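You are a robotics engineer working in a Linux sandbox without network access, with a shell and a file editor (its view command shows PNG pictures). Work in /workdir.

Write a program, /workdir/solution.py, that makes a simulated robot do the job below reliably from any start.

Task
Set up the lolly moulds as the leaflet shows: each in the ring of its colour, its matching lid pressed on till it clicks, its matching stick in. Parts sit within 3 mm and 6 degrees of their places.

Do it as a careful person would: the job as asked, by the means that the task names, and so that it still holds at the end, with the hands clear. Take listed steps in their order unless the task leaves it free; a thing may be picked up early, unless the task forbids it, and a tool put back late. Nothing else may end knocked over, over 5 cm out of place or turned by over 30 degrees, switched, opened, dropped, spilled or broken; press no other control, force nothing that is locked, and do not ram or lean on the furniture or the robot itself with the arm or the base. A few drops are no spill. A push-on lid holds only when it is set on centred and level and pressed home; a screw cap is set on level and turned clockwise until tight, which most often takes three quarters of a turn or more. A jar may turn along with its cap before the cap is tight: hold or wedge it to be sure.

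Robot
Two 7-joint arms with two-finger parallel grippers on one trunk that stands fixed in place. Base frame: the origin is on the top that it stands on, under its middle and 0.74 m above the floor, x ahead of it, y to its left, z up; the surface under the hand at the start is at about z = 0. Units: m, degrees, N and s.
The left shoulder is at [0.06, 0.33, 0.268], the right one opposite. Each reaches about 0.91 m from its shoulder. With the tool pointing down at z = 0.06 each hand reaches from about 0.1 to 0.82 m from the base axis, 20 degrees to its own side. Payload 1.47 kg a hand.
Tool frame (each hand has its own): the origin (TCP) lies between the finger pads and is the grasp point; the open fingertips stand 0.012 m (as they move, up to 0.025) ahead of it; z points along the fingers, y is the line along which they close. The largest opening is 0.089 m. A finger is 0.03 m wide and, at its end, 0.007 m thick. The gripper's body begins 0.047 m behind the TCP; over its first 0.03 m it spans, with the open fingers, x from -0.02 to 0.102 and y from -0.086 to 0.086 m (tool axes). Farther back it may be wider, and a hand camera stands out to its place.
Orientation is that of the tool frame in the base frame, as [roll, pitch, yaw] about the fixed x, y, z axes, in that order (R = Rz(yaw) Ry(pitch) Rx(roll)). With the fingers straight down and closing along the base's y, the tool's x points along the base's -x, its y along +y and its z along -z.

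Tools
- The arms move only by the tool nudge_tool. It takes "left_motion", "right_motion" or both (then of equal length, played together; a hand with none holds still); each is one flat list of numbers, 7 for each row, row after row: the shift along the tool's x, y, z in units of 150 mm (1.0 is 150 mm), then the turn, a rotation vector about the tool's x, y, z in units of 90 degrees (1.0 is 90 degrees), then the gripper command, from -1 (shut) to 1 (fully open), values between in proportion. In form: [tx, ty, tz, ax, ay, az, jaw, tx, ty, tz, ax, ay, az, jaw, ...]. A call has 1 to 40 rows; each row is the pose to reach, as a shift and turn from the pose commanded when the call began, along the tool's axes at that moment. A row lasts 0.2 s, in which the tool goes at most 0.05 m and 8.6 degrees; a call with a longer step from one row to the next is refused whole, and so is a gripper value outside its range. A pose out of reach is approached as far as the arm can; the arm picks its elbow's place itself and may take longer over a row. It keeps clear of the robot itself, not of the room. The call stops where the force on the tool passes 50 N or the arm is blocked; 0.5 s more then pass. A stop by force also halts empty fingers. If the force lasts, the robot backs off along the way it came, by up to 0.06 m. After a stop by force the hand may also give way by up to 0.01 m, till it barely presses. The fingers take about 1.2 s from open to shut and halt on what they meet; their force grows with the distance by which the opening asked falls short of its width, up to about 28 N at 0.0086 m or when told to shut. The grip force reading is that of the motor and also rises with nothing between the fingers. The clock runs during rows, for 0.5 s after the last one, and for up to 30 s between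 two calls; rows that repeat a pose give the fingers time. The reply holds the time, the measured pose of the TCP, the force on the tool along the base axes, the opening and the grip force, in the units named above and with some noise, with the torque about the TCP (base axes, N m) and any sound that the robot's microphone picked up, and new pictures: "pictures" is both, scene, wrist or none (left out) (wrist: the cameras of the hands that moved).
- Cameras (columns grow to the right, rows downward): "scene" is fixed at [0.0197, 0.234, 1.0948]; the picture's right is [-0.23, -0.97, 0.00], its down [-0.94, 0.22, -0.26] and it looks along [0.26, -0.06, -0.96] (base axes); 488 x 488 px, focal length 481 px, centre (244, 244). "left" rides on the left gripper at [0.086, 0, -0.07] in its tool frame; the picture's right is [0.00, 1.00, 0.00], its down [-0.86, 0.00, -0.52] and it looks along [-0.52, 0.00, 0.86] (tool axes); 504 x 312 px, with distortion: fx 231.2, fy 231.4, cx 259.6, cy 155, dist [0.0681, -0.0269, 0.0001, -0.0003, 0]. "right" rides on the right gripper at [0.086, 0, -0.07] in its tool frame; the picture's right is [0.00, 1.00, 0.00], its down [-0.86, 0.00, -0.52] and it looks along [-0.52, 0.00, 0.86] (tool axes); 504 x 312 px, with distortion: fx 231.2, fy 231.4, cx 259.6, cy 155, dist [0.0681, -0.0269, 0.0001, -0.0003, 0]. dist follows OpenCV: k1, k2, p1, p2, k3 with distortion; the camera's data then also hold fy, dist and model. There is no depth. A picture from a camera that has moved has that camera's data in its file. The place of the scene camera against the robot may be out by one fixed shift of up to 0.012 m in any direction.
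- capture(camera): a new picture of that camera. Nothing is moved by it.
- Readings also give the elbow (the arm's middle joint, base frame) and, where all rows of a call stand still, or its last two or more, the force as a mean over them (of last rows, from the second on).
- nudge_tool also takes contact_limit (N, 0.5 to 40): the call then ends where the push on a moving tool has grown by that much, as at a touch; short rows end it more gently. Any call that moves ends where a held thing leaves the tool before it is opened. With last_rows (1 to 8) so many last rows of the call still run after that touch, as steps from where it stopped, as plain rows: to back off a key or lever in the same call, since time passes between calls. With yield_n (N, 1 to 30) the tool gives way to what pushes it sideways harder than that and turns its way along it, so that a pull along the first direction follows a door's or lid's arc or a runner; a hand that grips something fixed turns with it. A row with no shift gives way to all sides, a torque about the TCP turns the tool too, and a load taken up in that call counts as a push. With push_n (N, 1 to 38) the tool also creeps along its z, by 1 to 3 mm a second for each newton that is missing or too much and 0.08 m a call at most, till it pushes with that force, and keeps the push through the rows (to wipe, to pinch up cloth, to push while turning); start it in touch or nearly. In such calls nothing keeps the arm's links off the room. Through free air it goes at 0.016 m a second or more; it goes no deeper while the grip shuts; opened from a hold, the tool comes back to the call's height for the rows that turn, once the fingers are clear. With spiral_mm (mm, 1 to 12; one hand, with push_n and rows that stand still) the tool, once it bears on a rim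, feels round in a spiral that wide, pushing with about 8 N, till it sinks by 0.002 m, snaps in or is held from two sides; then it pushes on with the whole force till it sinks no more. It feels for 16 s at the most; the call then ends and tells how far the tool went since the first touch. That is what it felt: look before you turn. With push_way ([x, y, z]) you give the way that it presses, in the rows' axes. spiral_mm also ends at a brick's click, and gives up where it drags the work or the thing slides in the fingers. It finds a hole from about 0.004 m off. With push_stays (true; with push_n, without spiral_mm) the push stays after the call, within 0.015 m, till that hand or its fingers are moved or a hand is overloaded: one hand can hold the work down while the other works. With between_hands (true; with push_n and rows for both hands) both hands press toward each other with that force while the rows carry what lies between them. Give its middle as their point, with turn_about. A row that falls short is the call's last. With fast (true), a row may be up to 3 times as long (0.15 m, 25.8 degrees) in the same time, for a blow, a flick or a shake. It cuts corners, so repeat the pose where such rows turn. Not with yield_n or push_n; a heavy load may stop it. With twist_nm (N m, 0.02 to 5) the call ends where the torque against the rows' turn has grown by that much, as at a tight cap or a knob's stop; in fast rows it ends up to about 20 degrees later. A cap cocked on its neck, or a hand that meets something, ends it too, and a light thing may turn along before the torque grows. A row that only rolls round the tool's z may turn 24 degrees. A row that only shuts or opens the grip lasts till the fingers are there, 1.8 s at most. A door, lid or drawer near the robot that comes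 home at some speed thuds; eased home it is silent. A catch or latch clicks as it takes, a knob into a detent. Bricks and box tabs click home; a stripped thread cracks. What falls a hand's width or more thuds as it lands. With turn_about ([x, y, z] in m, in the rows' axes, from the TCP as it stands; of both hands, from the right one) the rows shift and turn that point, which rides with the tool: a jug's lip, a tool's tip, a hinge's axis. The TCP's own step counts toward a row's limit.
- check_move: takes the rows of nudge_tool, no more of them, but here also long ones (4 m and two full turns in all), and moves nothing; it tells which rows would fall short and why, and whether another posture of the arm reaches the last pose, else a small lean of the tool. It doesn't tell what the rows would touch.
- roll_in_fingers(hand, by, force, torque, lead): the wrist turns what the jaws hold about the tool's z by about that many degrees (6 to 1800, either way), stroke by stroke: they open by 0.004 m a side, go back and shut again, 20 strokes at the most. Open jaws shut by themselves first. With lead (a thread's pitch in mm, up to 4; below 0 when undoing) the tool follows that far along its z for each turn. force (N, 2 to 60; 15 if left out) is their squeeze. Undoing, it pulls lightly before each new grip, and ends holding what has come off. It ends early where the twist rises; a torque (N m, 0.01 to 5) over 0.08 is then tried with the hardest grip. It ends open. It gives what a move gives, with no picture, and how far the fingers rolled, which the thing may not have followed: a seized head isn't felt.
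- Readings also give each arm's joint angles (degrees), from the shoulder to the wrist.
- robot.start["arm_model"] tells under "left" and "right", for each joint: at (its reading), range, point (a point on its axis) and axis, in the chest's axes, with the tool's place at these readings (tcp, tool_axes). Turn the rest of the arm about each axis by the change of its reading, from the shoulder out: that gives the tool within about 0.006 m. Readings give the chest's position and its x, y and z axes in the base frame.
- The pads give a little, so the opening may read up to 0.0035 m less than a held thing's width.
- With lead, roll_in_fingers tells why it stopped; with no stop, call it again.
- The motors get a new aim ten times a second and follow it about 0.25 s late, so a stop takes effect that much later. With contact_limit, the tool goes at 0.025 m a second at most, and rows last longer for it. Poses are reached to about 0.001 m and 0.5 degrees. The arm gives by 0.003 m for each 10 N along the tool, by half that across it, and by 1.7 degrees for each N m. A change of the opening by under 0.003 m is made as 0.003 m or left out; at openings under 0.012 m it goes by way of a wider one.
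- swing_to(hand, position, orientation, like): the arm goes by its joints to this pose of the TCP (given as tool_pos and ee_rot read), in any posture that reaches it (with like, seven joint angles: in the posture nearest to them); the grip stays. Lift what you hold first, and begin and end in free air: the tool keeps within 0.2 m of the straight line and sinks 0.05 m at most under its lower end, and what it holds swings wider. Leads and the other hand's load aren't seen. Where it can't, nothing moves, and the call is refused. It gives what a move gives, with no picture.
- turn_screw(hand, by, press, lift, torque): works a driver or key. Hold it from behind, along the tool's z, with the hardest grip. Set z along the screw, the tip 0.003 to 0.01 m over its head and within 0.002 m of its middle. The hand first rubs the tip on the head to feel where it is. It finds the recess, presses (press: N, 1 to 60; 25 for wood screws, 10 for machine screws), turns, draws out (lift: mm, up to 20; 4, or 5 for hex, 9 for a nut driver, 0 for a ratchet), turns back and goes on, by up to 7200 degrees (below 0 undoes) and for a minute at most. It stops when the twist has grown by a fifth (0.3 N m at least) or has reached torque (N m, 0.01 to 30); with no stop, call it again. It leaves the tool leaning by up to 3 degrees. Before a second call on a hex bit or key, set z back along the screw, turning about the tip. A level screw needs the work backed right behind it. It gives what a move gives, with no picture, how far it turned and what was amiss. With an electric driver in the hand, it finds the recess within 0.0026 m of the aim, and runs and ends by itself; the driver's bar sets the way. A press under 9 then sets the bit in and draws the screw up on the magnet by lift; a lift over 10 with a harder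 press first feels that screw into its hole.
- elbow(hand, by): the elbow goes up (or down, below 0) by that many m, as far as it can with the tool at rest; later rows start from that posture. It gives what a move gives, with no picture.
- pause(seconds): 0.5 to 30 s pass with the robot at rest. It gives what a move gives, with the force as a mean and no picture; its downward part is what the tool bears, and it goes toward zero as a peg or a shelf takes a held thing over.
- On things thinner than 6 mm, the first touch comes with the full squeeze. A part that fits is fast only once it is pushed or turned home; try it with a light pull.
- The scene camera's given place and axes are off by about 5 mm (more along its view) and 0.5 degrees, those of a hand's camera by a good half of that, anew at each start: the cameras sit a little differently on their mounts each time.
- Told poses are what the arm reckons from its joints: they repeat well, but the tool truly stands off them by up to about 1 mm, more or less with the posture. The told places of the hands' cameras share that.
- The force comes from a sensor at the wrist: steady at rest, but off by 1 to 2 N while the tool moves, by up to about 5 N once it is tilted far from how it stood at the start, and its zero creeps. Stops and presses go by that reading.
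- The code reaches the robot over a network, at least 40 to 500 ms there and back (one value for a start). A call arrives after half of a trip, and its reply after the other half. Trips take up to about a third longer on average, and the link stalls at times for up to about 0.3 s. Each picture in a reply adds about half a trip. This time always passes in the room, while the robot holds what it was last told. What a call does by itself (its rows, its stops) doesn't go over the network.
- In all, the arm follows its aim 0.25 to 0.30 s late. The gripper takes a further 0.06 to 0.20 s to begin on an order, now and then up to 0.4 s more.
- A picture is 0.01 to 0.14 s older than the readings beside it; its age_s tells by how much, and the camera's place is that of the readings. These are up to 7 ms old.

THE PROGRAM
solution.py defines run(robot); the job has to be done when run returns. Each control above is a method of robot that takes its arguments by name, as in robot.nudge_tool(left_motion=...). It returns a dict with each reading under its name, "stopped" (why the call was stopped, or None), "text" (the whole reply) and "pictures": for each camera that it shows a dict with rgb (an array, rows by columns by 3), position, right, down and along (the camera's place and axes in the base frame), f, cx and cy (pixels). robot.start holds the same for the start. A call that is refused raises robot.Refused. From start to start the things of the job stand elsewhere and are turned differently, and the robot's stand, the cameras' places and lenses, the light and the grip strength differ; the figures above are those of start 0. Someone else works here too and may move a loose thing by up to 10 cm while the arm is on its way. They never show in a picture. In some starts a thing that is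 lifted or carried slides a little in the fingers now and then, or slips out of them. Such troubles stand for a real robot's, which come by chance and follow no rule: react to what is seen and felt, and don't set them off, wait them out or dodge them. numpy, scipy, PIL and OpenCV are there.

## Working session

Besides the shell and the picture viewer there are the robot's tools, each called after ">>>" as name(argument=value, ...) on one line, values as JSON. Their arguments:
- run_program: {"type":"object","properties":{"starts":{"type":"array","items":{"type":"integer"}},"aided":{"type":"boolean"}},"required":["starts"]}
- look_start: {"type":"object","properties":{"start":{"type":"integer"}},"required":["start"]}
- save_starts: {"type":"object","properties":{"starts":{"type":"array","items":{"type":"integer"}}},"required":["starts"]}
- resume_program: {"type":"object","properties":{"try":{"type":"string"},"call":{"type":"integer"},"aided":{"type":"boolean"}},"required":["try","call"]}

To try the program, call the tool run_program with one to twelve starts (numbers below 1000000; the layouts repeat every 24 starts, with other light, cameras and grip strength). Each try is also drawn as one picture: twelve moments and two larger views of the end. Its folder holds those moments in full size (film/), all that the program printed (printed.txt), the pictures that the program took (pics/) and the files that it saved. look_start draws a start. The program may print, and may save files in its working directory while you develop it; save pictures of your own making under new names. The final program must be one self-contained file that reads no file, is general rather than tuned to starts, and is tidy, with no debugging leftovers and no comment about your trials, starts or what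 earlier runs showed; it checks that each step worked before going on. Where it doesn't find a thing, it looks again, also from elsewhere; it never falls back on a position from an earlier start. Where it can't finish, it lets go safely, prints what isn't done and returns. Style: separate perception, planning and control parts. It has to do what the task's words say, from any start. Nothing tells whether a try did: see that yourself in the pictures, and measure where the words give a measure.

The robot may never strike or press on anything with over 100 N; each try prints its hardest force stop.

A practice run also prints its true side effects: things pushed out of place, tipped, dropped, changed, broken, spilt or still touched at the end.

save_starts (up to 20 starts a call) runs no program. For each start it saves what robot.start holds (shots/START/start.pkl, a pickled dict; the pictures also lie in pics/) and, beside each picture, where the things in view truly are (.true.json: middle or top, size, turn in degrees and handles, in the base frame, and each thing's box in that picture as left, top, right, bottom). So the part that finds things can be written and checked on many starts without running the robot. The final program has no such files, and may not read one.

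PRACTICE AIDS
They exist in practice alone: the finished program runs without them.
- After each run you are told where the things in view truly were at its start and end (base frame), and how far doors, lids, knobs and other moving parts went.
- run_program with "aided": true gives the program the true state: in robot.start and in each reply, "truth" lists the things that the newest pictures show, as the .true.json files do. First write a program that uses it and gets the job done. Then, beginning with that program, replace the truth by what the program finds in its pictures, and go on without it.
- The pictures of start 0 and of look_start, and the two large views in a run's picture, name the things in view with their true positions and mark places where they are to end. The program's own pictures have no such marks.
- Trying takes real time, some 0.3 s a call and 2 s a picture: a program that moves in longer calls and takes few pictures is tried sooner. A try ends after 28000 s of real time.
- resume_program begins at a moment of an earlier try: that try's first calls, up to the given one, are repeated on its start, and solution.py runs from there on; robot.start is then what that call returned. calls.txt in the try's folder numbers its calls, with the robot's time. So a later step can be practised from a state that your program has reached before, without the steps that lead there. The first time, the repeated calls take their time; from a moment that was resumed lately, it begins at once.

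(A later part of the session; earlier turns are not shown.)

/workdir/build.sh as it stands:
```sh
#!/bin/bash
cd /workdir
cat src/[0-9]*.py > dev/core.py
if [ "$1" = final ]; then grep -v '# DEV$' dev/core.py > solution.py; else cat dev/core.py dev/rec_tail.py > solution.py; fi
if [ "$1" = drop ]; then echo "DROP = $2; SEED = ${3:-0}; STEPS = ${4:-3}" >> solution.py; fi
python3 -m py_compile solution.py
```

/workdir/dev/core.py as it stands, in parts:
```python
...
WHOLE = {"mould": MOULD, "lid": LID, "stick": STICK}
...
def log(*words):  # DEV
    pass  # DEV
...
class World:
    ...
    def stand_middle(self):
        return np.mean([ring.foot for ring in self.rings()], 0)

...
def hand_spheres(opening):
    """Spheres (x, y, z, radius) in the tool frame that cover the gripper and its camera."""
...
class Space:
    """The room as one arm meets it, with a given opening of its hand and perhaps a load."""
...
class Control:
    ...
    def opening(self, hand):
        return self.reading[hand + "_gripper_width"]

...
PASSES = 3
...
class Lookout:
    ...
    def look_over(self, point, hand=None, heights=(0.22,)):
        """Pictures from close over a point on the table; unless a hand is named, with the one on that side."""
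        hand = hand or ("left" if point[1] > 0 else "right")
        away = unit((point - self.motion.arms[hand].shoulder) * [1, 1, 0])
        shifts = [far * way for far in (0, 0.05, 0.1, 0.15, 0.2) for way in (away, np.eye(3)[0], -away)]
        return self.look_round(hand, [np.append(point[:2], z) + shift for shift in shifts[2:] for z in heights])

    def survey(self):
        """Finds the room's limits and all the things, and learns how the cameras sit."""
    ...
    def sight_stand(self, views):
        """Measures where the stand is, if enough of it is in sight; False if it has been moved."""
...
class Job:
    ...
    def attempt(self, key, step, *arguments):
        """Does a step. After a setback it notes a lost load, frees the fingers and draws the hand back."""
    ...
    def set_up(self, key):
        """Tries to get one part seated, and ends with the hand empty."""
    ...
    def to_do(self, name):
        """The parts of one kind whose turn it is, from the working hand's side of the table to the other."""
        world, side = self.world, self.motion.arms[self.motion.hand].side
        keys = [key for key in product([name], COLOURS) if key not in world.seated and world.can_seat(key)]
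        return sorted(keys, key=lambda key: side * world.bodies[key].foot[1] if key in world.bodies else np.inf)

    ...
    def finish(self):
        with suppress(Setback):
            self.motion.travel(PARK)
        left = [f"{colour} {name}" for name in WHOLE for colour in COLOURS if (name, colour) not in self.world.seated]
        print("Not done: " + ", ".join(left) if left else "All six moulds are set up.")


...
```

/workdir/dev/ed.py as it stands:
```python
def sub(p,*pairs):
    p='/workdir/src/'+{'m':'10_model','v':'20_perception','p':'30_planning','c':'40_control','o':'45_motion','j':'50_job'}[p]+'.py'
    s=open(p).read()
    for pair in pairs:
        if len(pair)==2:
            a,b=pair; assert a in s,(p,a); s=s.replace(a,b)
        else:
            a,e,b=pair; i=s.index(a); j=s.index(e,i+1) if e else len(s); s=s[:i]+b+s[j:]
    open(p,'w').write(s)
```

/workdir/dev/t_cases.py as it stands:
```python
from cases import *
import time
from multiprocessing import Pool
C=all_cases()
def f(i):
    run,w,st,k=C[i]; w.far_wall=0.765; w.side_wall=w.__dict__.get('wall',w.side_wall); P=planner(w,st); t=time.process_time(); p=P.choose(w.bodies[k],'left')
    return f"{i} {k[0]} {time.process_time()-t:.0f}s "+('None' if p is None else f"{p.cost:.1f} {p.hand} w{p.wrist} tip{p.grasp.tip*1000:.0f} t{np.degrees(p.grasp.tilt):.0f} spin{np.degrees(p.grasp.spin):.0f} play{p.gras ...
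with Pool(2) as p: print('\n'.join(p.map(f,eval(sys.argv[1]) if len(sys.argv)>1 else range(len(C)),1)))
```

```bash
cd /workdir/dev && cat > _e.py <<'E'
from ed import sub
sub('m',("def hand_spheres(opening):\n","def hand_spheres(opening, graze=0.0):\n"),
('''that cover the gripper and its camera."""''','''that cover the gripper and its camera.

    The fingers stand out of their spheres by as much as they may graze things.
    """'''),
("0.0045 + back / 12)","0.0045 + back / 12 - graze)"))
sub('p',("""the margins to things and
# to the room's limits, and how far the line along which the fingers close may slope. Scant ones are a last resort.
""","""how far they may graze
# things, the margin to the room's limits, and how far the line of closing may slope. Scant ones are a last resort.
"""),
('"play margin room_margin slope"','"play graze room_margin slope"'),("0.008, -0.0025, 0.002","0.008, 0.0025, 0.002"),
("with a given opening of its hand and perhaps a load","with the spheres of its gripper and perhaps a load"),
("other_arm, opening, load,","other_arm, gripper, load,"),("self.gripper = hand_spheres(opening)","self.gripper = gripper"),
("""        play, margin, room_margin, _ = grasp.leeway
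        return Space(self.world, self.arms[hand], idle, grasp.width + play, load, skip, margin, room_margin)
""","""        gripper = hand_spheres(grasp.width + grasp.leeway.play, grasp.leeway.graze)
        return Space(self.world, self.arms[hand], idle, gripper, load, skip, 0.0, grasp.leeway.room_margin)
"""))
sub('o',("                     self.control.opening(self.hand), part,","                     hand_spheres(self.control.opening(self.hand)), part,"))
sub('j',("    def run(self):","    def finish(",'''    def check_result(self):
        """Has a close look at the stand, and gives the sticks that turn out not to be in their places."""
        views = self.lookout.look_over(self.world.stand_middle(), self.motion.hand, (0.175, 0.22))
        self.lookout.sight_stand(views)
        sticks = sorted(key for key in self.world.seated if key[0] == "stick")
        for key in sticks:
            self.attempt(key, self.lookout.confirm, views, key)
        return [key for key in sticks if key not in self.world.seated]

    def run(self):
        """Follows the leaflet's steps in their order, and mends what a last look finds amiss."""
        self.lookout.survey()
        for steps in range(1, len(WHOLE) + 1):
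            for name in list(WHOLE)[:steps] * PASSES:
                for key in self.to_do(name):
                    self.set_up(key)
        if amiss := self.check_result():
            for key in amiss:
                self.set_up(key)
            self.check_result()

'''))
E
python3 _e.py; cd ..; ./build.sh; cd dev; python3 names.py core.py; python3 t_cases.py "[20,24,26,28,29,30]"; cd ..; ./build.sh drop "(0.1,0.15,0.5)" 11 3; grep -n "Space(" src/*.py | cut -c1-120
```

```text
undefined set() set()
unused {'words'}
long []
20 stick 8s 5.7 right w0 tip102 t55 spin0 play8 False
24 stick 10s 5.1 left w0 tip30 t-55 spin0 play8 False
26 stick 8s 7.3 right w0 tip80 t-45 spin0 play8 True
28 stick 21s 5.8 left w0 tip39 t-90 spin0 play8 False
29 stick 10s 6.4 left w0 tip80 t65 spin0 play8 True
30 stick 10s 4.5 left w0 tip93 t108 spin0 play8 False
src/30_planning.py:336:        return Space(self.world, self.arms[hand], idle, gripper, load, skip, 0.0, grasp.leeway.ro
src/45_motion.py:29:        return Space(self.world, self.arms[self.hand], self.spheres(other_hand(self.hand)),
```

>>> run_program(starts=[98,99,102,110], aided=true)

```text
start 98: the program ran to its end; ended at 1069 s after 544 calls; force stops 0; side effects: none; picture: runs/031_start98/film.png
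truly, at the start (base frame, m): lolly stand middle [0.258, -0.003, 0.021], turned -94.0 degrees; red lolly mould middle [0.425, 0.334, 0.038], turned 164.0 degrees; red lolly stick middle [0.394, -0.213, 0.064], turned -88.0 degrees; orange lolly mould middle [0.399, 0.068, 0.038], turned 57.0 degrees; orange lolly stick middle [0.39, -0.099, 0.064], turned -88.0 degrees; yellow lolly mould middle [0.127, 0.183, 0.038], turned -49.0 degrees; yellow lolly stick middle [0.396, -0.251, 0.064], turned -88.0 degrees; green lolly mould middle [0.311, 0.369, 0.038], turned 73.0 degrees; green lolly stick middle [0.397, -0.289, 0.064], turned -88.0 degrees; blue lolly mould middle [0.471, -0.011, 0.038], turned -175.0 degrees; blue lolly stick middle [0.392, -0.137, 0.064], turned -88.0 degrees; purple lolly mould middle [0.304, 0.264, 0.038], turned 35.0 degrees; purple lolly stick middle [0.393, -0.175, 0.064], turned -88.0 degrees; red mould lid middle [0.28, -0.309, 0.012], turned -120.0 degrees; orange mould lid middle [0.456, -0.416, 0.012], turned 27.0 degrees; yellow mould lid middle [0.561, -0.028, 0.012], turned 26.0 degrees
truly, at the end (base frame, m): lolly stand middle [0.258, -0.003, 0.021], turned -94.0 degrees; red lolly mould middle [0.297, 0.062, 0.044], turned 119.0 degrees; red lolly stick middle [0.297, 0.062, 0.079], turned -88.0 degrees; orange lolly mould middle [0.292, -0.005, 0.044], turned -74.0 degrees; orange lolly stick middle [0.293, -0.005, 0.079], turned -74.0 degrees; yellow lolly mould middle [0.288, -0.073, 0.044], turned -69.0 degrees; yellow lolly stick middle [0.287, -0.073, 0.079], turned 10.0 degrees; green lolly mould middle [0.228, 0.067, 0.044], turned 13.0 degrees; green lolly stick middle [0.229, 0.067, 0.079], turned 2.0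 degrees; blue lolly mould middle [0.224, -0.001, 0.044], turned -131.0 degrees; blue lolly stick middle [0.225, -0.001, 0.079], turned -39.0 degrees; purple lolly mould middle [0.219, -0.069, 0.044], turned -41.0 degrees; purple lolly stick middle [0.059, -0.262, 0.01], turned -77.0 degrees; red mould lid middle [0.297, 0.062, 0.083], turned -112.0 degrees; orange mould lid middle [0.292, -0.005, 0.083], turned 104.0 degrees; yellow mould lid middle [0.288, -0.073, 0.083], turned -22.0 degrees
4 lines; last: Not done: purple stick

start 99: the program ran to its end; ended at 740 s after 437 calls; force stops 0; side effects: none; picture: runs/031_start99/film.png
truly, at the start (base frame, m): lolly stand middle [0.26, 0.09, 0.021], turned -90.0 degrees; red lolly mould middle [0.447, 0.125, 0.038], turned 123.0 degrees; red lolly stick middle [0.387, -0.125, 0.064], turned -87.0 degrees; orange lolly mould middle [0.255, 0.411, 0.038], turned -121.0 degrees; orange lolly stick middle [0.381, -0.012, 0.064], turned -87.0 degrees; yellow lolly mould middle [0.146, 0.232, 0.038], turned 101.0 degrees; yellow lolly stick middle [0.389, -0.163, 0.064], turned -87.0 degrees; green lolly mould middle [0.29, 0.267, 0.038], turned 125.0 degrees; green lolly stick middle [0.391, -0.201, 0.064], turned -87.0 degrees; blue lolly mould middle [0.381, 0.332, 0.038], turned 6.0 degrees; blue lolly stick middle [0.383, -0.05, 0.064], turned -87.0 degrees; purple lolly mould middle [0.328, 0.505, 0.038], turned -132.0 degrees; purple lolly stick middle [0.385, -0.087, 0.064], turned -87.0 degrees; red mould lid middle [0.271, -0.147, 0.012], turned -11.0 degrees; orange mould lid middle [0.159, -0.21, 0.012], turned -89.0 degrees; yellow mould lid middle [0.522, 0.027, 0.012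], turned 79.0 degrees
truly, at the end (base frame, m): lolly stand middle [0.26, 0.09, 0.021], turned -90.0 degrees; red lolly mould middle [0.294, 0.158, 0.044], turned 153.0 degrees; red lolly stick middle [0.295, 0.159, 0.079], turned -18.0 degrees; orange lolly mould middle [0.294, 0.09, 0.044], turned -149.0 degrees; orange lolly stick middle [0.294, 0.089, 0.079], turned -87.0 degrees; yellow lolly mould middle [0.294, 0.022, 0.044], turned -142.0 degrees; yellow lolly stick middle [0.294, 0.023, 0.079], turned 4.0 degrees; green lolly mould middle [0.227, 0.158, 0.044], turned -145.0 degrees; green lolly stick middle [0.226, 0.158, 0.079], turned 3.0 degrees; blue lolly mould middle [0.226, 0.09, 0.044], turned -63.0 degrees; blue lolly stick middle [0.226, 0.089, 0.079], turned -76.0 degrees; purple lolly mould middle [0.226, 0.022, 0.044], turned 142.0 degrees; purple lolly stick middle [0.225, 0.022, 0.079], turned 34.0 degrees; red mould lid middle [0.294, 0.158, 0.083], turned -57.0 degrees; orange mould lid middle [0.294, 0.09, 0.083], turned -161.0 degrees; yellow mould lid middle [0.294, 0.022, 0.083], turned -16.0 degrees
3 lines; last: All six moulds are set up.

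start 102: the program ran to its end; ended at 796 s after 442 calls; force stops 0; side effects: none; picture: runs/031_start102/film.png
truly, at the start (base frame, m): lolly stand middle [0.2, -0.015, 0.021], turned -23.0 degrees; red lolly mould middle [0.301, 0.185, 0.038], turned -130.0 degrees; red lolly stick middle [0.434, -0.151, 0.064], turned -112.0 degrees; orange lolly mould middle [0.166, 0.228, 0.038], turned -22.0 degrees; orange lolly stick middle [0.476, -0.045, 0.064], turned -112.0 degrees; yellow lolly mould middle [0.476, 0.126, 0.038], turned -2.0 degrees; yellow lolly stick middle [0.42, -0.186, 0.064], turned -112.0 degrees; green lolly mould middle [0.397, 0.059, 0.038], turned 53.0 degrees; green lolly stick middle [0.406, -0.221, 0.064], turned -112.0 degrees; blue lolly mould middle [0.218, 0.324, 0.038], turned 77.0 degrees; blue lolly stick middle [0.462, -0.08, 0.064], turned -112.0 degrees; purple lolly mould middle [0.374, 0.204, 0.038], turned 106.0 degrees; purple lolly stick middle [0.448, -0.115, 0.064], turned -112.0 degrees; yellow mould lid middle [0.474, 0.053, 0.012], turned -84.0 degrees; green mould lid middle [0.395, -0.335, 0.012], turned -93.0 degrees; blue mould lid middle [0.223, -0.389, 0.012], turned 81.0 degrees
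truly, at the end (base frame, m): lolly stand middle [0.201, -0.015, 0.021], turned -23.0 degrees; red lolly mould middle [0.151, 0.043, 0.044], turned -55.0 degrees; red lolly stick middle [0.152, 0.043, 0.079], turned -19.0 degrees; orange lolly mould middle [0.215, 0.015, 0.044], turned 42.0 degrees; orange lolly stick middle [0.215, 0.016, 0.079], turned -56.0 degrees; yellow lolly mould middle [0.277, -0.01, 0.044], turned -16.0 degrees; yellow lolly stick middle [0.277, -0.01, 0.079], turned -51.0 degrees; green lolly mould middle [0.124, -0.019, 0.044], turned -126.0 degrees; green lolly stick middle [0.125, -0.019, 0.079], turned -52.0 degrees; blue lolly mould middle [0.187, -0.046, 0.044], turned 78.0 degrees; blue lolly stick middle [0.187, -0.047, 0.079], turned 34.0 degrees; purple lolly mould middle [0.25, -0.073, 0.044], turned 90.0 degrees; purple lolly stick middle [0.25, -0.073, 0.079], turned -30.0 degrees; red mould lid middle [0.151, 0.043, 0.083], turned -124.0 degrees; orange mould lid middle [0.215, 0.015, 0.083], turned 133.0 degrees; yellow mould lid middle [0.277, -0.01, 0.083], turned -9.0 degrees
6 lines; last: All six moulds are set up.

start 110: the program ran to its end; ended at 1040 s after 675 calls; force stops 0; side effects: none; picture: runs/031_start110/film.png
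truly, at the start (base frame, m): lolly stand middle [0.269, 0.191, 0.021], turned -89.0 degrees; red lolly mould middle [0.313, 0.436, 0.038], turned -113.0 degrees; red lolly stick middle [0.395, -0.019, 0.064], turned -90.0 degrees; orange lolly mould middle [0.401, 0.384, 0.038], turned -63.0 degrees; orange lolly stick middle [0.395, 0.095, 0.064], turned -90.0 degrees; yellow lolly mould middle [0.413, 0.263, 0.038], turned 164.0 degrees; yellow lolly stick middle [0.395, -0.057, 0.064], turned -90.0 degrees; green lolly mould middle [0.182, 0.484, 0.038], turned -173.0 degrees; green lolly stick middle [0.395, -0.095, 0.064], turned -90.0 degrees; blue lolly stick middle [0.395, 0.057, 0.064], turned -90.0 degrees; purple lolly mould middle [0.083, 0.181, 0.038], turned -41.0 degrees; purple lolly stick middle [0.395, 0.019, 0.064], turned -90.0 degrees; red mould lid middle [0.081, 0.075, 0.012], turned 21.0 degrees; orange mould lid middle [0.287, -0.093, 0.012], turned -51.0 degrees; yellow mould lid middle [0.406, 0.186, 0.012], turned 25.0 degrees; green mould lid middle [0.116, -0.097, 0.012], turned -101.0 degrees
truly, at the end (base frame, m): lolly stand middle [0.269, 0.191, 0.021], turned -89.0 degrees; red lolly mould middle [0.302, 0.259, 0.044], turned -174.0 degrees; red lolly stick middle [0.276, 0.151, 0.051], turned 1.0 degrees; orange lolly mould middle [0.303, 0.191, 0.044], turned -33.0 degrees; orange lolly stick middle [0.303, 0.191, 0.079], turned -47.0 degrees; yellow lolly mould middle [0.304, 0.123, 0.044], turned 150.0 degrees; yellow lolly stick middle [0.304, 0.123, 0.079], turned 49.0 degrees; green lolly mould middle [0.234, 0.258, 0.044], turned 165.0 degrees; green lolly stick middle [0.233, 0.258, 0.079], turned -147.0 degrees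; blue lolly mould middle [0.235, 0.19, 0.044], turned 87.0 degrees; blue lolly stick middle [0.235, 0.189, 0.079], turned -91.0 degrees; purple lolly mould middle [0.237, 0.122, 0.044], turned 4.0 degrees; purple lolly stick middle [0.237, 0.122, 0.079], turned -106.0 degrees; red mould lid middle [0.302, 0.259, 0.083], turned 20.0 degrees; orange mould lid middle [0.303, 0.191, 0.083], turned -34.0 degrees; yellow mould lid middle [0.304, 0.123, 0.083], turned 12.0 degrees
13 lines; last: Not done: red stick
```

```bash
cd /workdir && ./build.sh final && (cd dev && python3 names.py ../solution.py) && grep -c "TESTDROP\|log(\|DEV\|open(\|pickle" solution.py; cp solution.py final_032.py; cp -r src src_032; diff final_029.py solution.py | grep '^>' | cut -c1-140
```

```text
undefined set() set()
unused set()
long []
0
> def hand_spheres(opening, graze=0.0):
>     """Spheres (x, y, z, radius) in the tool frame that cover the gripper and its camera.
> 
>     The fingers stand out of their spheres by as much as they may graze things.
>     """
>     side = [(x, half + 0.004 + back / 12, tip - 0.004 - back, 0.0045 + back / 12 - graze)
> # How far the tool may lean from straight down.
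> MOST_LEAN = np.radians(72)
> 
> # The room that a grasp asks for: how much wider than the part the fingers are opened, how far they may graze
> # things, the margin to the room's limits, and how far the line of closing may slope. Scant ones are a last resort.
> Leeway = namedtuple("Leeway", "play graze room_margin slope")
> AMPLE = Leeway(0.018, 0.0, 0.012, np.radians(33))
> SCANT = (Leeway(0.008, 0.0, 0.002, np.radians(33)), Leeway(0.008, 0.0025, 0.002, np.radians(48)))
> # whether the part can be seated when held so, how far the fingers are spun from closing across the axis, its leeway.
> Grasp = namedtuple("Grasp", "tip width tilt aside depth seats spin leeway", defaults=[0.0, 0.0, False, 0.0, AMPLE])
>     """The room as one arm meets it, with the spheres of its gripper and perhaps a load."""
>     def __init__(self, world, arm, other_arm, gripper, load, skip, margin, room_margin):
>         self.gripper = gripper
>     tool, hand = aligned(downward(0.0), load, target), hand_spheres(grasp.width + grasp.leeway.play)
>         gripper = hand_spheres(grasp.width + grasp.leeway.play, grasp.leeway.graze)
>         return Space(self.world, self.arms[hand], idle, gripper, load, skip, 0.0, grasp.leeway.room_margin)
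>                  if pose.axes[2, 2] < -np.cos(MOST_LEAN) and abs(pose.axes[2, 1]) < np.sin(grasp.leeway.slope)]
>         plan = self.detour(part, GRASPS[part.name]) or plan
>         for leeway in SCANT:
>             grasps = [grasp._replace(leeway=leeway) for grasp in GRASPS[part.name] + ODD_GRASPS[part.name]]
>             plan = plan or self.detour(part, grasps)
>         return plan
>                      hand_spheres(self.control.opening(self.hand)), part, {part and part.key}, margin, margin)
>         self.control.grip(self.hand, self.load.grasp.width + 0.85 * self.load.grasp.leeway.play)
>         self.control.grip(plan.hand, grasp.width + grasp.leeway.play)
>                     control.grip(motion.hand, control.opening(motion.hand) + AMPLE.play)
>     def check_result(self):
>         """Has a close look at the stand, and gives the sticks that turn out not to be in their places."""
>         views = self.lookout.look_over(self.world.stand_middle(), self.motion.hand, (0.175, 0.22))
>         self.lookout.sight_stand(views)
>         sticks = sorted(key for key in self.world.seated if key[0] == "stick")
>         for key in sticks:
>             self.attempt(key, self.lookout.confirm, views, key)
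>         return [key for key in sticks if key not in self.world.seated]
> 
>         """Follows the leaflet's steps in their order, and mends what a last look finds amiss."""
>         if amiss := self.check_result():
>             for key in amiss:
>                 self.set_up(key)
>             self.check_result()
```

>>> run_program(starts=[2400,2401,2402,2403,2404,2405,2406,2407,2408,2409,2410,2411])

```text
start 2400: the program ran to its end; ended at 650 s after 333 calls; force stops 0; side effects: none; picture: runs/032_start2400/film.png
truly, at the start (base frame, m): lolly stand middle [0.26, 0.19, 0.021], turned -90.0 degrees; red lolly mould middle [0.416, 0.27, 0.038], turned 172.0 degrees; red lolly stick middle [0.395, -0.019, 0.064], turned -90.0 degrees; orange lolly mould middle [0.458, 0.464, 0.038], turned 90.0 degrees; orange lolly stick middle [0.395, 0.095, 0.064], turned -90.0 degrees; yellow lolly mould middle [0.182, 0.42, 0.038], turned 169.0 degrees; yellow lolly stick middle [0.395, -0.057, 0.064], turned -90.0 degrees; green lolly mould middle [0.469, 0.146, 0.038], turned 57.0 degrees; green lolly stick middle [0.395, -0.095, 0.064], turned -90.0 degrees; blue lolly mould middle [0.264, 0.354, 0.038], turned 23.0 degrees; blue lolly stick middle [0.395, 0.057, 0.064], turned -90.0 degrees; purple lolly mould middle [0.474, 0.351, 0.038], turned 179.0 degrees; purple lolly stick middle [0.395, 0.019, 0.064], turned -90.0 degrees; red mould lid middle [0.263, -0.275, 0.012], turned 49.0 degrees; orange mould lid middle [0.486, 0.018, 0.012], turned 37.0 degrees; yellow mould lid middle [0.151, -0.001, 0.012], turned 118.0 degrees
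truly, at the end (base frame, m): lolly stand middle [0.26, 0.19, 0.021], turned -90.0 degrees; red lolly mould middle [0.294, 0.258, 0.044], turned 153.0 degrees; red lolly stick middle [0.294, 0.258, 0.079], turned -90.0 degrees; orange lolly mould middle [0.295, 0.19, 0.044], turned 62.0 degrees; orange lolly stick middle [0.295, 0.19, 0.079], turned -105.0 degrees; yellow lolly mould middle [0.295, 0.121, 0.044], turned 110.0 degrees; yellow lolly stick middle [0.295, 0.121, 0.079], turned -89.0 degrees; green lolly mould middle [0.227, 0.258, 0.044], turned 29.0 degrees; green lolly stick middle [0.228, 0.258, 0.079], turned -60.0 degrees; blue lolly mould middle [0.226, 0.19, 0.044], turned -23.0 degrees; blue lolly stick middle [0.227, 0.19, 0.079], turned -105.0 degrees; purple lolly mould middle [0.226, 0.122, 0.044], turned 103.0 degrees; purple lolly stick middle [0.226, 0.121, 0.079], turned -90.0 degrees; red mould lid middle [0.294, 0.258, 0.083], turned 123.0 degrees; orange mould lid middle [0.295, 0.19, 0.083], turned 143.0 degrees; yellow mould lid middle [0.295, 0.121, 0.083], turned 178.0 degrees
All six moulds are set up.

start 2401: the program ran to its end; ended at 574 s after 325 calls; force stops 0; side effects: none; picture: runs/032_start2401/film.png
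truly, at the start (base frame, m): lolly stand middle [0.176, -0.013, 0.021], turned -4.0 degrees; red lolly mould middle [0.304, 0.217, 0.038], turned -164.0 degrees; red lolly stick middle [0.395, -0.219, 0.064], turned -90.0 degrees; orange lolly mould middle [0.215, 0.121, 0.038], turned -86.0 degrees; orange lolly stick middle [0.395, -0.105, 0.064], turned -90.0 degrees; yellow lolly mould middle [0.302, 0.349, 0.038], turned 107.0 degrees; yellow lolly stick middle [0.395, -0.257, 0.064], turned -90.0 degrees; green lolly mould middle [0.455, 0.141, 0.038], turned -152.0 degrees; green lolly stick middle [0.395, -0.295, 0.064], turned -90.0 degrees; blue lolly mould middle [0.399, 0.313, 0.038], turned -153.0 degrees; blue lolly stick middle [0.395, -0.143, 0.064], turned -90.0 degrees; purple lolly mould middle [0.179, 0.233, 0.038], turned 33.0 degrees; purple lolly stick middle [0.395, -0.181, 0.064], turned -90.0 degrees; red mould lid middle [0.481, -0.135, 0.012], turned 147.0 degrees; orange mould lid middle [0.574, -0.144, 0.012], turned -39.0 degrees; yellow mould lid middle [0.368, 0.112, 0.012], turned -173.0 degrees
truly, at the end (base frame, m): lolly stand middle [0.176, -0.013, 0.021], turned -4.0 degrees; red lolly mould middle [0.11, 0.025, 0.044], turned -104.0 degrees; red lolly stick middle [0.111, 0.025, 0.079], turned -3.0 degrees; orange lolly mould middle [0.179, 0.022, 0.044], turned -145.0 degrees; orange lolly stick middle [0.179, 0.021, 0.079], turned -60.0 degrees; yellow lolly mould middle [0.246, 0.016, 0.044], turned 17.0 degrees; yellow lolly stick middle [0.246, 0.016, 0.079], turned -14.0 degrees; green lolly mould middle [0.106, -0.041, 0.044], turned 73.0 degrees; green lolly stick middle [0.106, -0.041, 0.079], turned 150.0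 degrees; blue lolly mould middle [0.174, -0.046, 0.044], turned -171.0 degrees; blue lolly stick middle [0.173, -0.045, 0.079], turned 0.0 degrees; purple lolly mould middle [0.242, -0.05, 0.044], turned 88.0 degrees; purple lolly stick middle [0.242, -0.05, 0.079], turned -120.0 degrees; red mould lid middle [0.11, 0.025, 0.083], turned -47.0 degrees; orange mould lid middle [0.179, 0.022, 0.083], turned -82.0 degrees; yellow mould lid middle [0.246, 0.016, 0.083], turned -157.0 degrees
blue mould: something has been moved
All six moulds are set up.

start 2402: the program ran to its end; ended at 581 s after 367 calls; force stops 0; side effects: none; picture: runs/032_start2402/film.png
truly, at the start (base frame, m): lolly stand middle [0.258, -0.003, 0.021], turned -94.0 degrees; red lolly mould middle [0.425, 0.334, 0.038], turned 164.0 degrees; red lolly stick middle [0.394, -0.213, 0.064], turned -88.0 degrees; orange lolly mould middle [0.399, 0.068, 0.038], turned 57.0 degrees; orange lolly stick middle [0.39, -0.099, 0.064], turned -88.0 degrees; yellow lolly mould middle [0.127, 0.183, 0.038], turned -49.0 degrees; yellow lolly stick middle [0.396, -0.251, 0.064], turned -88.0 degrees; green lolly mould middle [0.311, 0.369, 0.038], turned 73.0 degrees; green lolly stick middle [0.397, -0.289, 0.064], turned -88.0 degrees; blue lolly mould middle [0.471, -0.01, 0.038], turned -175.0 degrees; blue lolly stick middle [0.392, -0.137, 0.064], turned -88.0 degrees; purple lolly mould middle [0.304, 0.264, 0.038], turned 35.0 degrees; purple lolly stick middle [0.393, -0.175, 0.064], turned -88.0 degrees; red mould lid middle [0.28, -0.309, 0.012], turned -120.0 degrees; orange mould lid middle [0.456, -0.416, 0.012], turned 27.0 degrees; yellow mould lid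 middle [0.561, -0.028, 0.012], turned 26.0 degrees
truly, at the end (base frame, m): lolly stand middle [0.258, -0.003, 0.021], turned -94.0 degrees; red lolly mould middle [0.297, 0.062, 0.044], turned 119.0 degrees; red lolly stick middle [0.297, 0.063, 0.079], turned -29.0 degrees; orange lolly mould middle [0.293, -0.005, 0.044], turned 11.0 degrees; orange lolly stick middle [0.294, -0.005, 0.079], turned -77.0 degrees; yellow lolly mould middle [0.288, -0.073, 0.044], turned -61.0 degrees; yellow lolly stick middle [0.289, -0.073, 0.079], turned 2.0 degrees; green lolly mould middle [0.228, 0.067, 0.044], turned -19.0 degrees; green lolly stick middle [0.229, 0.066, 0.079], turned -88.0 degrees; blue lolly mould middle [0.225, -0.001, 0.044], turned -129.0 degrees; blue lolly stick middle [0.225, -0.001, 0.079], turned -88.0 degrees; purple lolly mould middle [0.22, -0.069, 0.044], turned -40.0 degrees; purple lolly stick middle [0.221, -0.069, 0.079], turned -28.0 degrees; red mould lid middle [0.297, 0.062, 0.083], turned -45.0 degrees; orange mould lid middle [0.293, -0.005, 0.083], turned 116.0 degrees; yellow mould lid middle [0.288, -0.073, 0.083], turned 25.0 degrees
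orange mould: something has been moved
orange mould: something has been moved
purple lid: stopped (left hand): the held thing left the tool; the commanded pose is now the measured one
All six moulds are set up.

start 2403: the program ran to its end; ended at 539 s after 333 calls; force stops 0; side effects: none; picture: runs/032_start2403/film.png
truly, at the start (base frame, m): lolly stand middle [0.26, 0.09, 0.021], turned -90.0 degrees; red lolly mould middle [0.447, 0.125, 0.038], turned 123.0 degrees; red lolly stick middle [0.387, -0.125, 0.064], turned -87.0 degrees; orange lolly mould middle [0.255, 0.411, 0.038], turned -121.0 degrees; orange lolly stick middle [0.381, -0.012, 0.064], turned -87.0 degrees; yellow lolly mould middle [0.146, 0.232, 0.038], turned 101.0 degrees; yellow lolly stick middle [0.389, -0.163, 0.064], turned -87.0 degrees; green lolly mould middle [0.29, 0.267, 0.038], turned 125.0 degrees; green lolly stick middle [0.391, -0.201, 0.064], turned -87.0 degrees; blue lolly mould middle [0.381, 0.332, 0.038], turned 6.0 degrees; blue lolly stick middle [0.383, -0.05, 0.064], turned -87.0 degrees; purple lolly mould middle [0.328, 0.505, 0.038], turned -132.0 degrees; purple lolly stick middle [0.385, -0.087, 0.064], turned -87.0 degrees; red mould lid middle [0.271, -0.147, 0.012], turned -11.0 degrees; orange mould lid middle [0.159, -0.21, 0.012], turned -89.0 degrees; yellow mould lid middle [0.522, 0.027, 0.012], turned 79.0 degrees
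truly, at the end (base frame, m): lolly stand middle [0.26, 0.09, 0.021], turned -90.0 degrees; red lolly mould middle [0.295, 0.159, 0.044], turned 136.0 degrees; red lolly stick middle [0.294, 0.158, 0.079], turned -27.0 degrees; orange lolly mould middle [0.294, 0.09, 0.044], turned -149.0 degrees; orange lolly stick middle [0.294, 0.09, 0.079], turned -87.0 degrees; yellow lolly mould middle [0.294, 0.022, 0.044], turned -138.0 degrees; yellow lolly stick middle [0.293, 0.022, 0.079], turned 3.0 degrees; green lolly mould middle [0.226, 0.158, 0.044], turned -145.0 degrees; green lolly stick middle [0.226, 0.158, 0.079], turned 3.0 degrees; blue lolly mould middle [0.226, 0.089, 0.044], turned -71.0 degrees; blue lolly stick middle [0.226, 0.09, 0.079], turned -57.0 degrees; purple lolly mould middle [0.226, 0.023, 0.044], turned 138.0 degrees; purple lolly stick middle [0.225, 0.023, 0.079], turned -102.0 degrees; red mould lid middle [0.295, 0.159, 0.083], turned 76.0 degrees; orange mould lid middle [0.294, 0.09, 0.083], turned -162.0 degrees; yellow mould lid middle [0.294, 0.022, 0.083], turned 5.0 degrees
All six moulds are set up.

start 2404: the program ran to its end; ended at 554 s after 348 calls; force stops 0; side effects: none; picture: runs/032_start2404/film.png
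truly, at the start (base frame, m): lolly stand middle [0.188, -0.104, 0.021], turned -61.0 degrees; red lolly mould middle [0.266, 0.133, 0.038], turned 152.0 degrees; red lolly stick middle [0.47, -0.265, 0.064], turned -93.0 degrees; orange lolly mould middle [0.48, 0.188, 0.038], turned -125.0 degrees; orange lolly stick middle [0.477, -0.151, 0.064], turned -93.0 degrees; yellow lolly mould middle [0.484, 0.065, 0.038], turned 67.0 degrees; yellow lolly stick middle [0.468, -0.303, 0.064], turned -93.0 degrees; green lolly mould middle [0.152, 0.12, 0.038], turned -86.0 degrees; green lolly stick middle [0.466, -0.34, 0.064], turned -93.0 degrees; blue lolly mould middle [0.195, 0.229, 0.038], turned 170.0 degrees; blue lolly stick middle [0.475, -0.189, 0.064], turned -93.0 degrees; purple lolly mould middle [0.401, 0.256, 0.038], turned -92.0 degrees; purple lolly stick middle [0.473, -0.227, 0.064], turned -93.0 degrees; yellow mould lid middle [0.309, -0.399, 0.012], turned -105.0 degrees; green mould lid middle [0.014, -0.204, 0.012], turned 112.0 degrees; blue mould lid middle [0.464, -0.449, 0.012], turned -46.0 degrees
truly, at the end (base frame, m): lolly stand middle [0.188, -0.104, 0.021], turned -61.0 degrees; red lolly mould middle [0.185, -0.028, 0.044], turned -162.0 degrees; red lolly stick middle [0.186, -0.028, 0.079], turned -79.0 degrees; orange lolly mould middle [0.218, -0.087, 0.044], turned -154.0 degrees; orange lolly stick middle [0.218, -0.088, 0.079], turned -19.0 degrees; yellow lolly mould middle [0.252, -0.147, 0.044], turned 52.0 degrees; yellow lolly stick middle [0.252, -0.147, 0.079], turned -94.0 degrees; green lolly mould middle [0.125, -0.061, 0.044], turned -86.0 degrees; green lolly stick middle [0.125, -0.061, 0.079], turned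 -4.0 degrees; blue lolly mould middle [0.159, -0.12, 0.044], turned -130.0 degrees; blue lolly stick middle [0.159, -0.12, 0.079], turned 27.0 degrees; purple lolly mould middle [0.193, -0.18, 0.044], turned 39.0 degrees; purple lolly stick middle [0.193, -0.18, 0.079], turned -63.0 degrees; red mould lid middle [0.185, -0.028, 0.083], turned -59.0 degrees; orange mould lid middle [0.218, -0.087, 0.083], turned 137.0 degrees; yellow mould lid middle [0.252, -0.147, 0.083], turned -60.0 degrees
purple mould: something has been moved
blue lid: stopped in row 6 (right hand): the held thing left the tool; the commanded pose is now the measured one
All six moulds are set up.

start 2405: the program ran to its end; ended at 589 s after 354 calls; force stops 0; side effects: none; picture: runs/032_start2405/film.png
truly, at the start (base frame, m): lolly stand middle [0.209, 0.167, 0.021], turned -15.0 degrees; red lolly mould middle [0.368, 0.322, 0.038], turned -137.0 degrees; red lolly stick middle [0.395, -0.069, 0.064], turned -90.0 degrees; orange lolly mould middle [0.175, 0.419, 0.038], turned -76.0 degrees; orange lolly stick middle [0.395, 0.045, 0.064], turned -90.0 degrees; yellow lolly mould middle [0.343, 0.564, 0.038], turned 36.0 degrees; yellow lolly stick middle [0.395, -0.107, 0.064], turned -90.0 degrees; green lolly mould middle [0.255, 0.306, 0.038], turned 17.0 degrees; green lolly stick middle [0.395, -0.145, 0.064], turned -90.0 degrees; blue lolly mould middle [0.384, 0.241, 0.038], turned 78.0 degrees; blue lolly stick middle [0.395, 0.007, 0.064], turned -90.0 degrees; purple lolly stick middle [0.395, -0.031, 0.064], turned -90.0 degrees; red mould lid middle [0.135, -0.056, 0.012], turned 152.0 degrees; orange mould lid middle [0.323, -0.226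, 0.012], turned -150.0 degrees; yellow mould lid middle [0.38, 0.123, 0.012], turned 60.0 degrees; green mould lid middle [0.176, -0.195, 0.012], turned -125.0 degrees
truly, at the end (base frame, m): lolly stand middle [0.209, 0.167, 0.021], turned -15.0 degrees; red lolly mould middle [0.152, 0.216, 0.044], turned 73.0 degrees; red lolly stick middle [0.152, 0.217, 0.079], turned 63.0 degrees; orange lolly mould middle [0.218, 0.2, 0.044], turned -32.0 degrees; orange lolly stick middle [0.218, 0.199, 0.079], turned -75.0 degrees; yellow lolly mould middle [0.284, 0.181, 0.044], turned -52.0 degrees; yellow lolly stick middle [0.284, 0.182, 0.079], turned -104.0 degrees; green lolly mould middle [0.135, 0.152, 0.044], turned 122.0 degrees; green lolly stick middle [0.135, 0.151, 0.079], turned -150.0 degrees; blue lolly mould middle [0.2, 0.133, 0.044], turned 63.0 degrees; blue lolly stick middle [0.201, 0.134, 0.079], turned -75.0 degrees; purple lolly mould middle [0.266, 0.115, 0.044], turned -77.0 degrees; purple lolly stick middle [0.266, 0.115, 0.079], turned -105.0 degrees; red mould lid middle [0.152, 0.216, 0.083], turned 138.0 degrees; orange mould lid middle [0.218, 0.2, 0.083], turned -77.0 degrees; yellow mould lid middle [0.284, 0.181, 0.083], turned 2.0 degrees
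All six moulds are set up.

start 2406: the program ran to its end; ended at 537 s after 333 calls; force stops 0; side effects: none; picture: runs/032_start2406/film.png
truly, at the start (base frame, m): lolly stand middle [0.2, -0.015, 0.021], turned -23.0 degrees; red lolly mould middle [0.301, 0.185, 0.038], turned -130.0 degrees; red lolly stick middle [0.434, -0.151, 0.064], turned -112.0 degrees; orange lolly mould middle [0.166, 0.228, 0.038], turned -22.0 degrees; orange lolly stick middle [0.476, -0.045, 0.064], turned -112.0 degrees; yellow lolly mould middle [0.476, 0.126, 0.038], turned -2.0 degrees; yellow lolly stick middle [0.42, -0.186, 0.064], turned -112.0 degrees; green lolly mould middle [0.398, 0.059, 0.038], turned 53.0 degrees; green lolly stick middle [0.406, -0.221, 0.064], turned -112.0 degrees; blue lolly mould middle [0.219, 0.324, 0.038], turned 77.0 degrees; blue lolly stick middle [0.462, -0.08, 0.064], turned -112.0 degrees; purple lolly mould middle [0.374, 0.204, 0.038], turned 106.0 degrees; purple lolly stick middle [0.448, -0.115, 0.064], turned -112.0 degrees; red mould lid middle [0.019, -0.163, 0.012], turned 11.0 degrees; orange mould lid middle [0.116, -0.19, 0.012], turned 132.0 degrees; yellow mould lid middle [0.474, 0.053, 0.012], turned -84.0 degrees
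truly, at the end (base frame, m): lolly stand middle [0.201, -0.015, 0.021], turned -23.0 degrees; red lolly mould middle [0.151, 0.043, 0.044], turned -54.0 degrees; red lolly stick middle [0.15, 0.043, 0.079], turned -52.0 degrees; orange lolly mould middle [0.214, 0.016, 0.044], turned 37.0 degrees; orange lolly stick middle [0.215, 0.016, 0.079], turned -110.0 degrees; yellow lolly mould middle [0.276, -0.01, 0.044], turned -16.0 degrees; yellow lolly stick middle [0.276, -0.009, 0.079], turned -46.0 degrees; green lolly mould middle [0.124, -0.02, 0.044], turned 113.0 degrees; green lolly stick middle [0.123, -0.02, 0.079], turned -52.0 degrees; blue lolly mould middle [0.187, -0.046, 0.044], turned 77.0 degrees; blue lolly stick middle [0.187, -0.046, 0.079], turned -37.0 degrees; purple lolly mould middle [0.249, -0.073, 0.044], turned 91.0 degrees; purple lolly stick middle [0.249, -0.072, 0.079], turned -22.0 degrees; red mould lid middle [0.151, 0.043, 0.083], turned -124.0 degrees; orange mould lid middle [0.214, 0.016, 0.083], turned 145.0 degrees; yellow mould lid middle [0.276, -0.01, 0.083], turned -9.0 degrees
orange lid: there was no clear way for the arm
All six moulds are set up.

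start 2407: the program ran to its end; ended at 585 s after 335 calls; force stops 0; side effects: none; picture: runs/032_start2407/film.png
truly, at the start (base frame, m): lolly stand middle [0.26, 0.19, 0.021], turned -90.0 degrees; red lolly mould middle [0.38, 0.174, 0.038], turned -168.0 degrees; red lolly stick middle [0.45, -0.039, 0.064], turned -82.0 degrees; orange lolly mould middle [0.436, 0.259, 0.038], turned 52.0 degrees; orange lolly stick middle [0.435, 0.074, 0.064], turned -82.0 degrees; yellow lolly mould middle [0.345, 0.45, 0.038], turned 149.0 degrees; yellow lolly stick middle [0.455, -0.077, 0.064], turned -82.0 degrees; green lolly mould middle [0.256, 0.46, 0.038], turned 137.0 degrees; green lolly stick middle [0.46, -0.114, 0.064], turned -82.0 degrees; blue lolly mould middle [0.238, 0.369, 0.038], turned -156.0 degrees; blue lolly stick middle [0.44, 0.036, 0.064], turned -82.0 degrees; purple lolly stick middle [0.445, -0.001, 0.064], turned -82.0 degrees; red mould lid middle [0.078, 0.194, 0.012], turned -153.0 degrees; orange mould lid middle [0.276, 0.026, 0.012], turned 103.0 degrees; yellow mould lid middle [0.139, 0.115, 0.012], turned 77.0 degrees; green mould lid middle [0.225, -0.101, 0.012], turned -118.0 degrees
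truly, at the end (base frame, m): lolly stand middle [0.26, 0.19, 0.021], turned -90.0 degrees; red lolly mould middle [0.294, 0.258, 0.044], turned -166.0 degrees; red lolly stick middle [0.295, 0.258, 0.079], turned -7.0 degrees; orange lolly mould middle [0.294, 0.19, 0.044], turned -10.0 degrees; orange lolly stick middle [0.294, 0.189, 0.079], turned -127.0 degrees; yellow lolly mould middle [0.294, 0.122, 0.044], turned 91.0 degrees; yellow lolly stick middle [0.294, 0.122, 0.079], turned -98.0 degrees; green lolly mould middle [0.227, 0.258, 0.044], turned 92.0 degrees; green lolly stick middle [0.226, 0.258, 0.079], turned -52.0 degrees; blue lolly mould middle [0.226, 0.191, 0.044], turned 128.0 degrees; blue lolly stick middle [0.227, 0.19, 0.079], turned 22.0 degrees; purple lolly mould middle [0.226, 0.122, 0.044], turned -114.0 degrees; purple lolly stick middle [0.227, 0.122, 0.079], turned -113.0 degrees; red mould lid middle [0.294, 0.258, 0.083], turned -105.0 degrees; orange mould lid middle [0.294, 0.19, 0.083], turned -155.0 degrees; yellow mould lid middle [0.294, 0.122, 0.083], turned 110.0 degrees
All six moulds are set up.

start 2408: the program ran to its end; ended at 635 s after 335 calls; force stops 0; side effects: none; picture: runs/032_start2408/film.png
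truly, at the start (base frame, m): lolly stand middle [0.182, -0.03, 0.021], turned -167.0 degrees; red lolly stick middle [0.384, -0.312, 0.064], turned -86.0 degrees; orange lolly mould middle [0.11, 0.193, 0.038], turned -45.0 degrees; orange lolly stick middle [0.377, -0.198, 0.064], turned -86.0 degrees; yellow lolly mould middle [0.309, 0.23, 0.038], turned 82.0 degrees; yellow lolly stick middle [0.387, -0.35, 0.064], turned -86.0 degrees; green lolly mould middle [0.395, 0.071, 0.038], turned 132.0 degrees; green lolly stick middle [0.389, -0.388, 0.064], turned -86.0 degrees; blue lolly mould middle [0.351, 0.148, 0.038], turned 88.0 degrees; blue lolly stick middle [0.379, -0.236, 0.064], turned -86.0 degrees; purple lolly mould middle [0.486, -0.073, 0.038], turned -67.0 degrees; purple lolly stick middle [0.382, -0.274, 0.064], turned -86.0 degrees; red mould lid middle [0.517, -0.163, 0.012], turned -16.0 degrees; orange mould lid middle [0.259, -0.265, 0.012], turned 28.0 degrees; yellow mould lid middle [0.391, -0.015, 0.012], turned -98.0 degrees; green mould lid middle [0.228, -0.391, 0.012], turned -26.0 degrees
truly, at the end (base frame, m): lolly stand middle [0.182, -0.03, 0.021], turned -167.0 degrees; red lolly mould middle [0.256, -0.048, 0.044], turned 84.0 degrees; red lolly stick middle [0.256, -0.048, 0.079], turned -11.0 degrees; orange lolly mould middle [0.191, -0.064, 0.044], turned -90.0 degrees; orange lolly stick middle [0.19, -0.064, 0.079], turned -41.0 degrees; yellow lolly mould middle [0.124, -0.079, 0.044], turned -36.0 degrees; yellow lolly stick middle [0.125, -0.079, 0.079], turned -11.0 degrees; green lolly mould middle [0.241, 0.018, 0.044], turned -123.0 degrees; green lolly stick middle [0.241, 0.018, 0.079], turned 19.0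 degrees; blue lolly mould middle [0.175, 0.004, 0.044], turned -62.0 degrees; blue lolly stick middle [0.175, 0.004, 0.079], turned -11.0 degrees; purple lolly mould middle [0.109, -0.012, 0.044], turned -138.0 degrees; purple lolly stick middle [0.108, -0.011, 0.079], turned 4.0 degrees; red mould lid middle [0.256, -0.048, 0.083], turned -76.0 degrees; orange mould lid middle [0.191, -0.064, 0.083], turned 104.0 degrees; yellow mould lid middle [0.124, -0.079, 0.083], turned -111.0 degrees
All six moulds are set up.

start 2409: the program ran to its end; ended at 708 s after 352 calls; force stops 0; side effects: none; picture: runs/032_start2409/film.png
truly, at the start (base frame, m): lolly stand middle [0.187, -0.111, 0.021], turned -19.0 degrees; red lolly mould middle [0.275, 0.045, 0.038], turned 136.0 degrees; red lolly stick middle [0.306, -0.397, 0.064], turned -91.0 degrees; orange lolly mould middle [0.437, -0.009, 0.038], turned 86.0 degrees; orange lolly stick middle [0.308, -0.283, 0.064], turned -91.0 degrees; yellow lolly mould middle [0.421, 0.137, 0.038], turned -89.0 degrees; yellow lolly stick middle [0.306, -0.435, 0.064], turned -91.0 degrees; green lolly mould middle [0.401, -0.084, 0.038], turned 44.0 degrees; green lolly stick middle [0.305, -0.473, 0.064], turned -91.0 degrees; blue lolly mould middle [0.41, -0.172, 0.038], turned -29.0 degrees; blue lolly stick middle [0.308, -0.321, 0.064], turned -91.0 degrees; purple lolly mould middle [0.353, 0.059, 0.038], turned -159.0 degrees; purple lolly stick middle [0.307, -0.359, 0.064], turned -91.0 degrees; red mould lid middle [0.375, -0.61, 0.012], turned 135.0 degrees; orange mould lid middle [0.07, -0.507, 0.012], turned 51.0 degrees; yellow mould lid middle [0.393, -0.377, 0.012],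 turned -138.0 degrees
truly, at the end (base frame, m): lolly stand middle [0.187, -0.111, 0.021], turned -19.0 degrees; red lolly mould middle [0.134, -0.057, 0.044], turned -177.0 degrees; red lolly stick middle [0.134, -0.058, 0.079], turned -121.0 degrees; orange lolly mould middle [0.198, -0.079, 0.044], turned 53.0 degrees; orange lolly stick middle [0.197, -0.079, 0.079], turned -16.0 degrees; yellow lolly mould middle [0.262, -0.102, 0.044], turned -138.0 degrees; yellow lolly stick middle [0.262, -0.101, 0.079], turned -16.0 degrees; green lolly mould middle [0.111, -0.121, 0.044], turned 74.0 degrees; green lolly stick middle [0.111, -0.121, 0.079], turned -16.0 degrees; blue lolly mould middle [0.176, -0.144, 0.044], turned 45.0 degrees; blue lolly stick middle [0.175, -0.144, 0.079], turned -15.0 degrees; purple lolly mould middle [0.24, -0.166, 0.044], turned -159.0 degrees; purple lolly stick middle [0.24, -0.166, 0.079], turned -31.0 degrees; red mould lid middle [0.134, -0.057, 0.083], turned -176.0 degrees; orange mould lid middle [0.198, -0.079, 0.083], turned 152.0 degrees; yellow mould lid middle [0.262, -0.102, 0.083], turned -36.0 degrees
red mould: something has been moved
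All six moulds are set up.

start 2410: the program ran to its end; ended at 534 s after 357 calls; force stops 0; side effects: none; picture: runs/032_start2410/film.png
truly, at the start (base frame, m): lolly stand middle [0.247, 0.175, 0.021], turned -76.0 degrees; red lolly mould middle [0.113, 0.503, 0.038], turned 132.0 degrees; red lolly stick middle [0.395, -0.036, 0.064], turned -94.0 degrees; orange lolly mould middle [0.157, 0.605, 0.038], turned -165.0 degrees; orange lolly stick middle [0.403, 0.078, 0.064], turned -94.0 degrees; yellow lolly mould middle [0.405, 0.415, 0.038], turned -112.0 degrees; yellow lolly stick middle [0.393, -0.074, 0.064], turned -94.0 degrees; green lolly mould middle [0.38, 0.49, 0.038], turned -89.0 degrees; green lolly stick middle [0.39, -0.112, 0.064], turned -94.0 degrees; blue lolly stick middle [0.4, 0.04, 0.064], turned -94.0 degrees; purple lolly mould middle [0.33, 0.338, 0.038], turned -92.0 degrees; purple lolly stick middle [0.398, 0.002, 0.064], turned -94.0 degrees; red mould lid middle [0.205, -0.003, 0.012], turned -172.0 degrees; orange mould lid middle [0.307, -0.131, 0.012], turned -155.0 degrees; yellow mould lid middle [0.399, 0.221, 0.012], turned 151.0 degrees; green mould lid middle [0.189, -0.216, 0.012], turned -110.0 degrees
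truly, at the end (base frame, m): lolly stand middle [0.247, 0.175, 0.021], turned -76.0 degrees; red lolly mould middle [0.264, 0.249, 0.044], turned 27.0 degrees; red lolly stick middle [0.264, 0.249, 0.079], turned -93.0 degrees; orange lolly mould middle [0.281, 0.182, 0.044], turned 30.0 degrees; orange lolly stick middle [0.281, 0.182, 0.079], turned -93.0 degrees; yellow lolly mould middle [0.297, 0.118, 0.044], turned 144.0 degrees; yellow lolly stick middle [0.298, 0.117, 0.079], turned -79.0 degrees; green lolly mould middle [0.198, 0.232, 0.044], turned 121.0 degrees; green lolly stick middle [0.199, 0.232, 0.079], turned -78.0 degrees; blue lolly mould middle [0.215, 0.167, 0.044], turned -106.0 degrees; blue lolly stick middle [0.215, 0.166, 0.079], turned -64.0 degrees; purple lolly mould middle [0.231, 0.1, 0.044], turned -122.0 degrees; purple lolly stick middle [0.231, 0.101, 0.079], turned -109.0 degrees; red mould lid middle [0.264, 0.249, 0.083], turned -143.0 degrees; orange mould lid middle [0.281, 0.182, 0.083], turned -96.0 degrees; yellow mould lid middle [0.297, 0.118, 0.083], turned 151.0 degrees
All six moulds are set up.

start 2411: the program ran to its end; ended at 963 s after 479 calls; force stops 0; side effects: none; picture: runs/032_start2411/film.png
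truly, at the start (base frame, m): lolly stand middle [0.257, -0.091, 0.021], turned -88.0 degrees; red lolly mould middle [0.452, 0.15, 0.038], turned -154.0 degrees; red lolly stick middle [0.382, -0.323, 0.064], turned -90.0 degrees; orange lolly mould middle [0.3, 0.287, 0.038], turned -23.0 degrees; orange lolly stick middle [0.382, -0.209, 0.064], turned -90.0 degrees; yellow lolly mould middle [0.444, 0.037, 0.038], turned -156.0 degrees; yellow lolly stick middle [0.382, -0.361, 0.064], turned -90.0 degrees; green lolly mould middle [0.46, -0.132, 0.038], turned -74.0 degrees; green lolly stick middle [0.382, -0.399, 0.064], turned -90.0 degrees; blue lolly mould middle [0.219, 0.072, 0.038], turned 49.0 degrees; blue lolly stick middle [0.382, -0.247, 0.064], turned -90.0 degrees; purple lolly mould middle [0.096, 0.107, 0.038], turned -44.0 degrees; purple lolly stick middle [0.382, -0.285, 0.064], turned -90.0 degrees; red mould lid middle [0.285, -0.406, 0.012], turned -56.0 degrees; orange mould lid middle [0.43, -0.488, 0.012], turned -37.0 degrees; green mould lid middle [0.131, -0.178, 0.012], turned 67.0 degrees
truly, at the end (base frame, m): lolly stand middle [0.257, -0.091, 0.021], turned -88.0 degrees; red lolly mould middle [0.289, -0.021, 0.044], turned -153.0 degrees; red lolly stick middle [0.289, -0.021, 0.079], turned -90.0 degrees; orange lolly mould middle [0.291, -0.09, 0.044], turned -82.0 degrees; orange lolly stick middle [0.29, -0.089, 0.079], turned -59.0 degrees; yellow lolly mould middle [0.293, -0.157, 0.044], turned 143.0 degrees; yellow lolly stick middle [0.294, -0.157, 0.079], turned 1.0 degrees; green lolly mould middle [0.22, -0.024, 0.044], turned -74.0 degrees; green lolly stick middle [0.22, -0.024, 0.079], turned -60.0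 degrees; blue lolly mould middle [0.222, -0.093, 0.044], turned -89.0 degrees; blue lolly stick middle [0.222, -0.093, 0.079], turned -90.0 degrees; purple lolly mould middle [0.226, -0.16, 0.044], turned -58.0 degrees; purple lolly stick middle [0.226, -0.16, 0.079], turned -59.0 degrees; red mould lid middle [0.289, -0.021, 0.083], turned -24.0 degrees; orange mould lid middle [0.291, -0.09, 0.083], turned 107.0 degrees; yellow mould lid middle [0.293, -0.157, 0.083], turned -55.0 degrees
orange lid: stopped (right hand): the held thing left the tool; the commanded pose is now the measured one
orange lid: stopped (left hand): the held thing left the tool; the commanded pose is now the measured one
All six moulds are set up.
```

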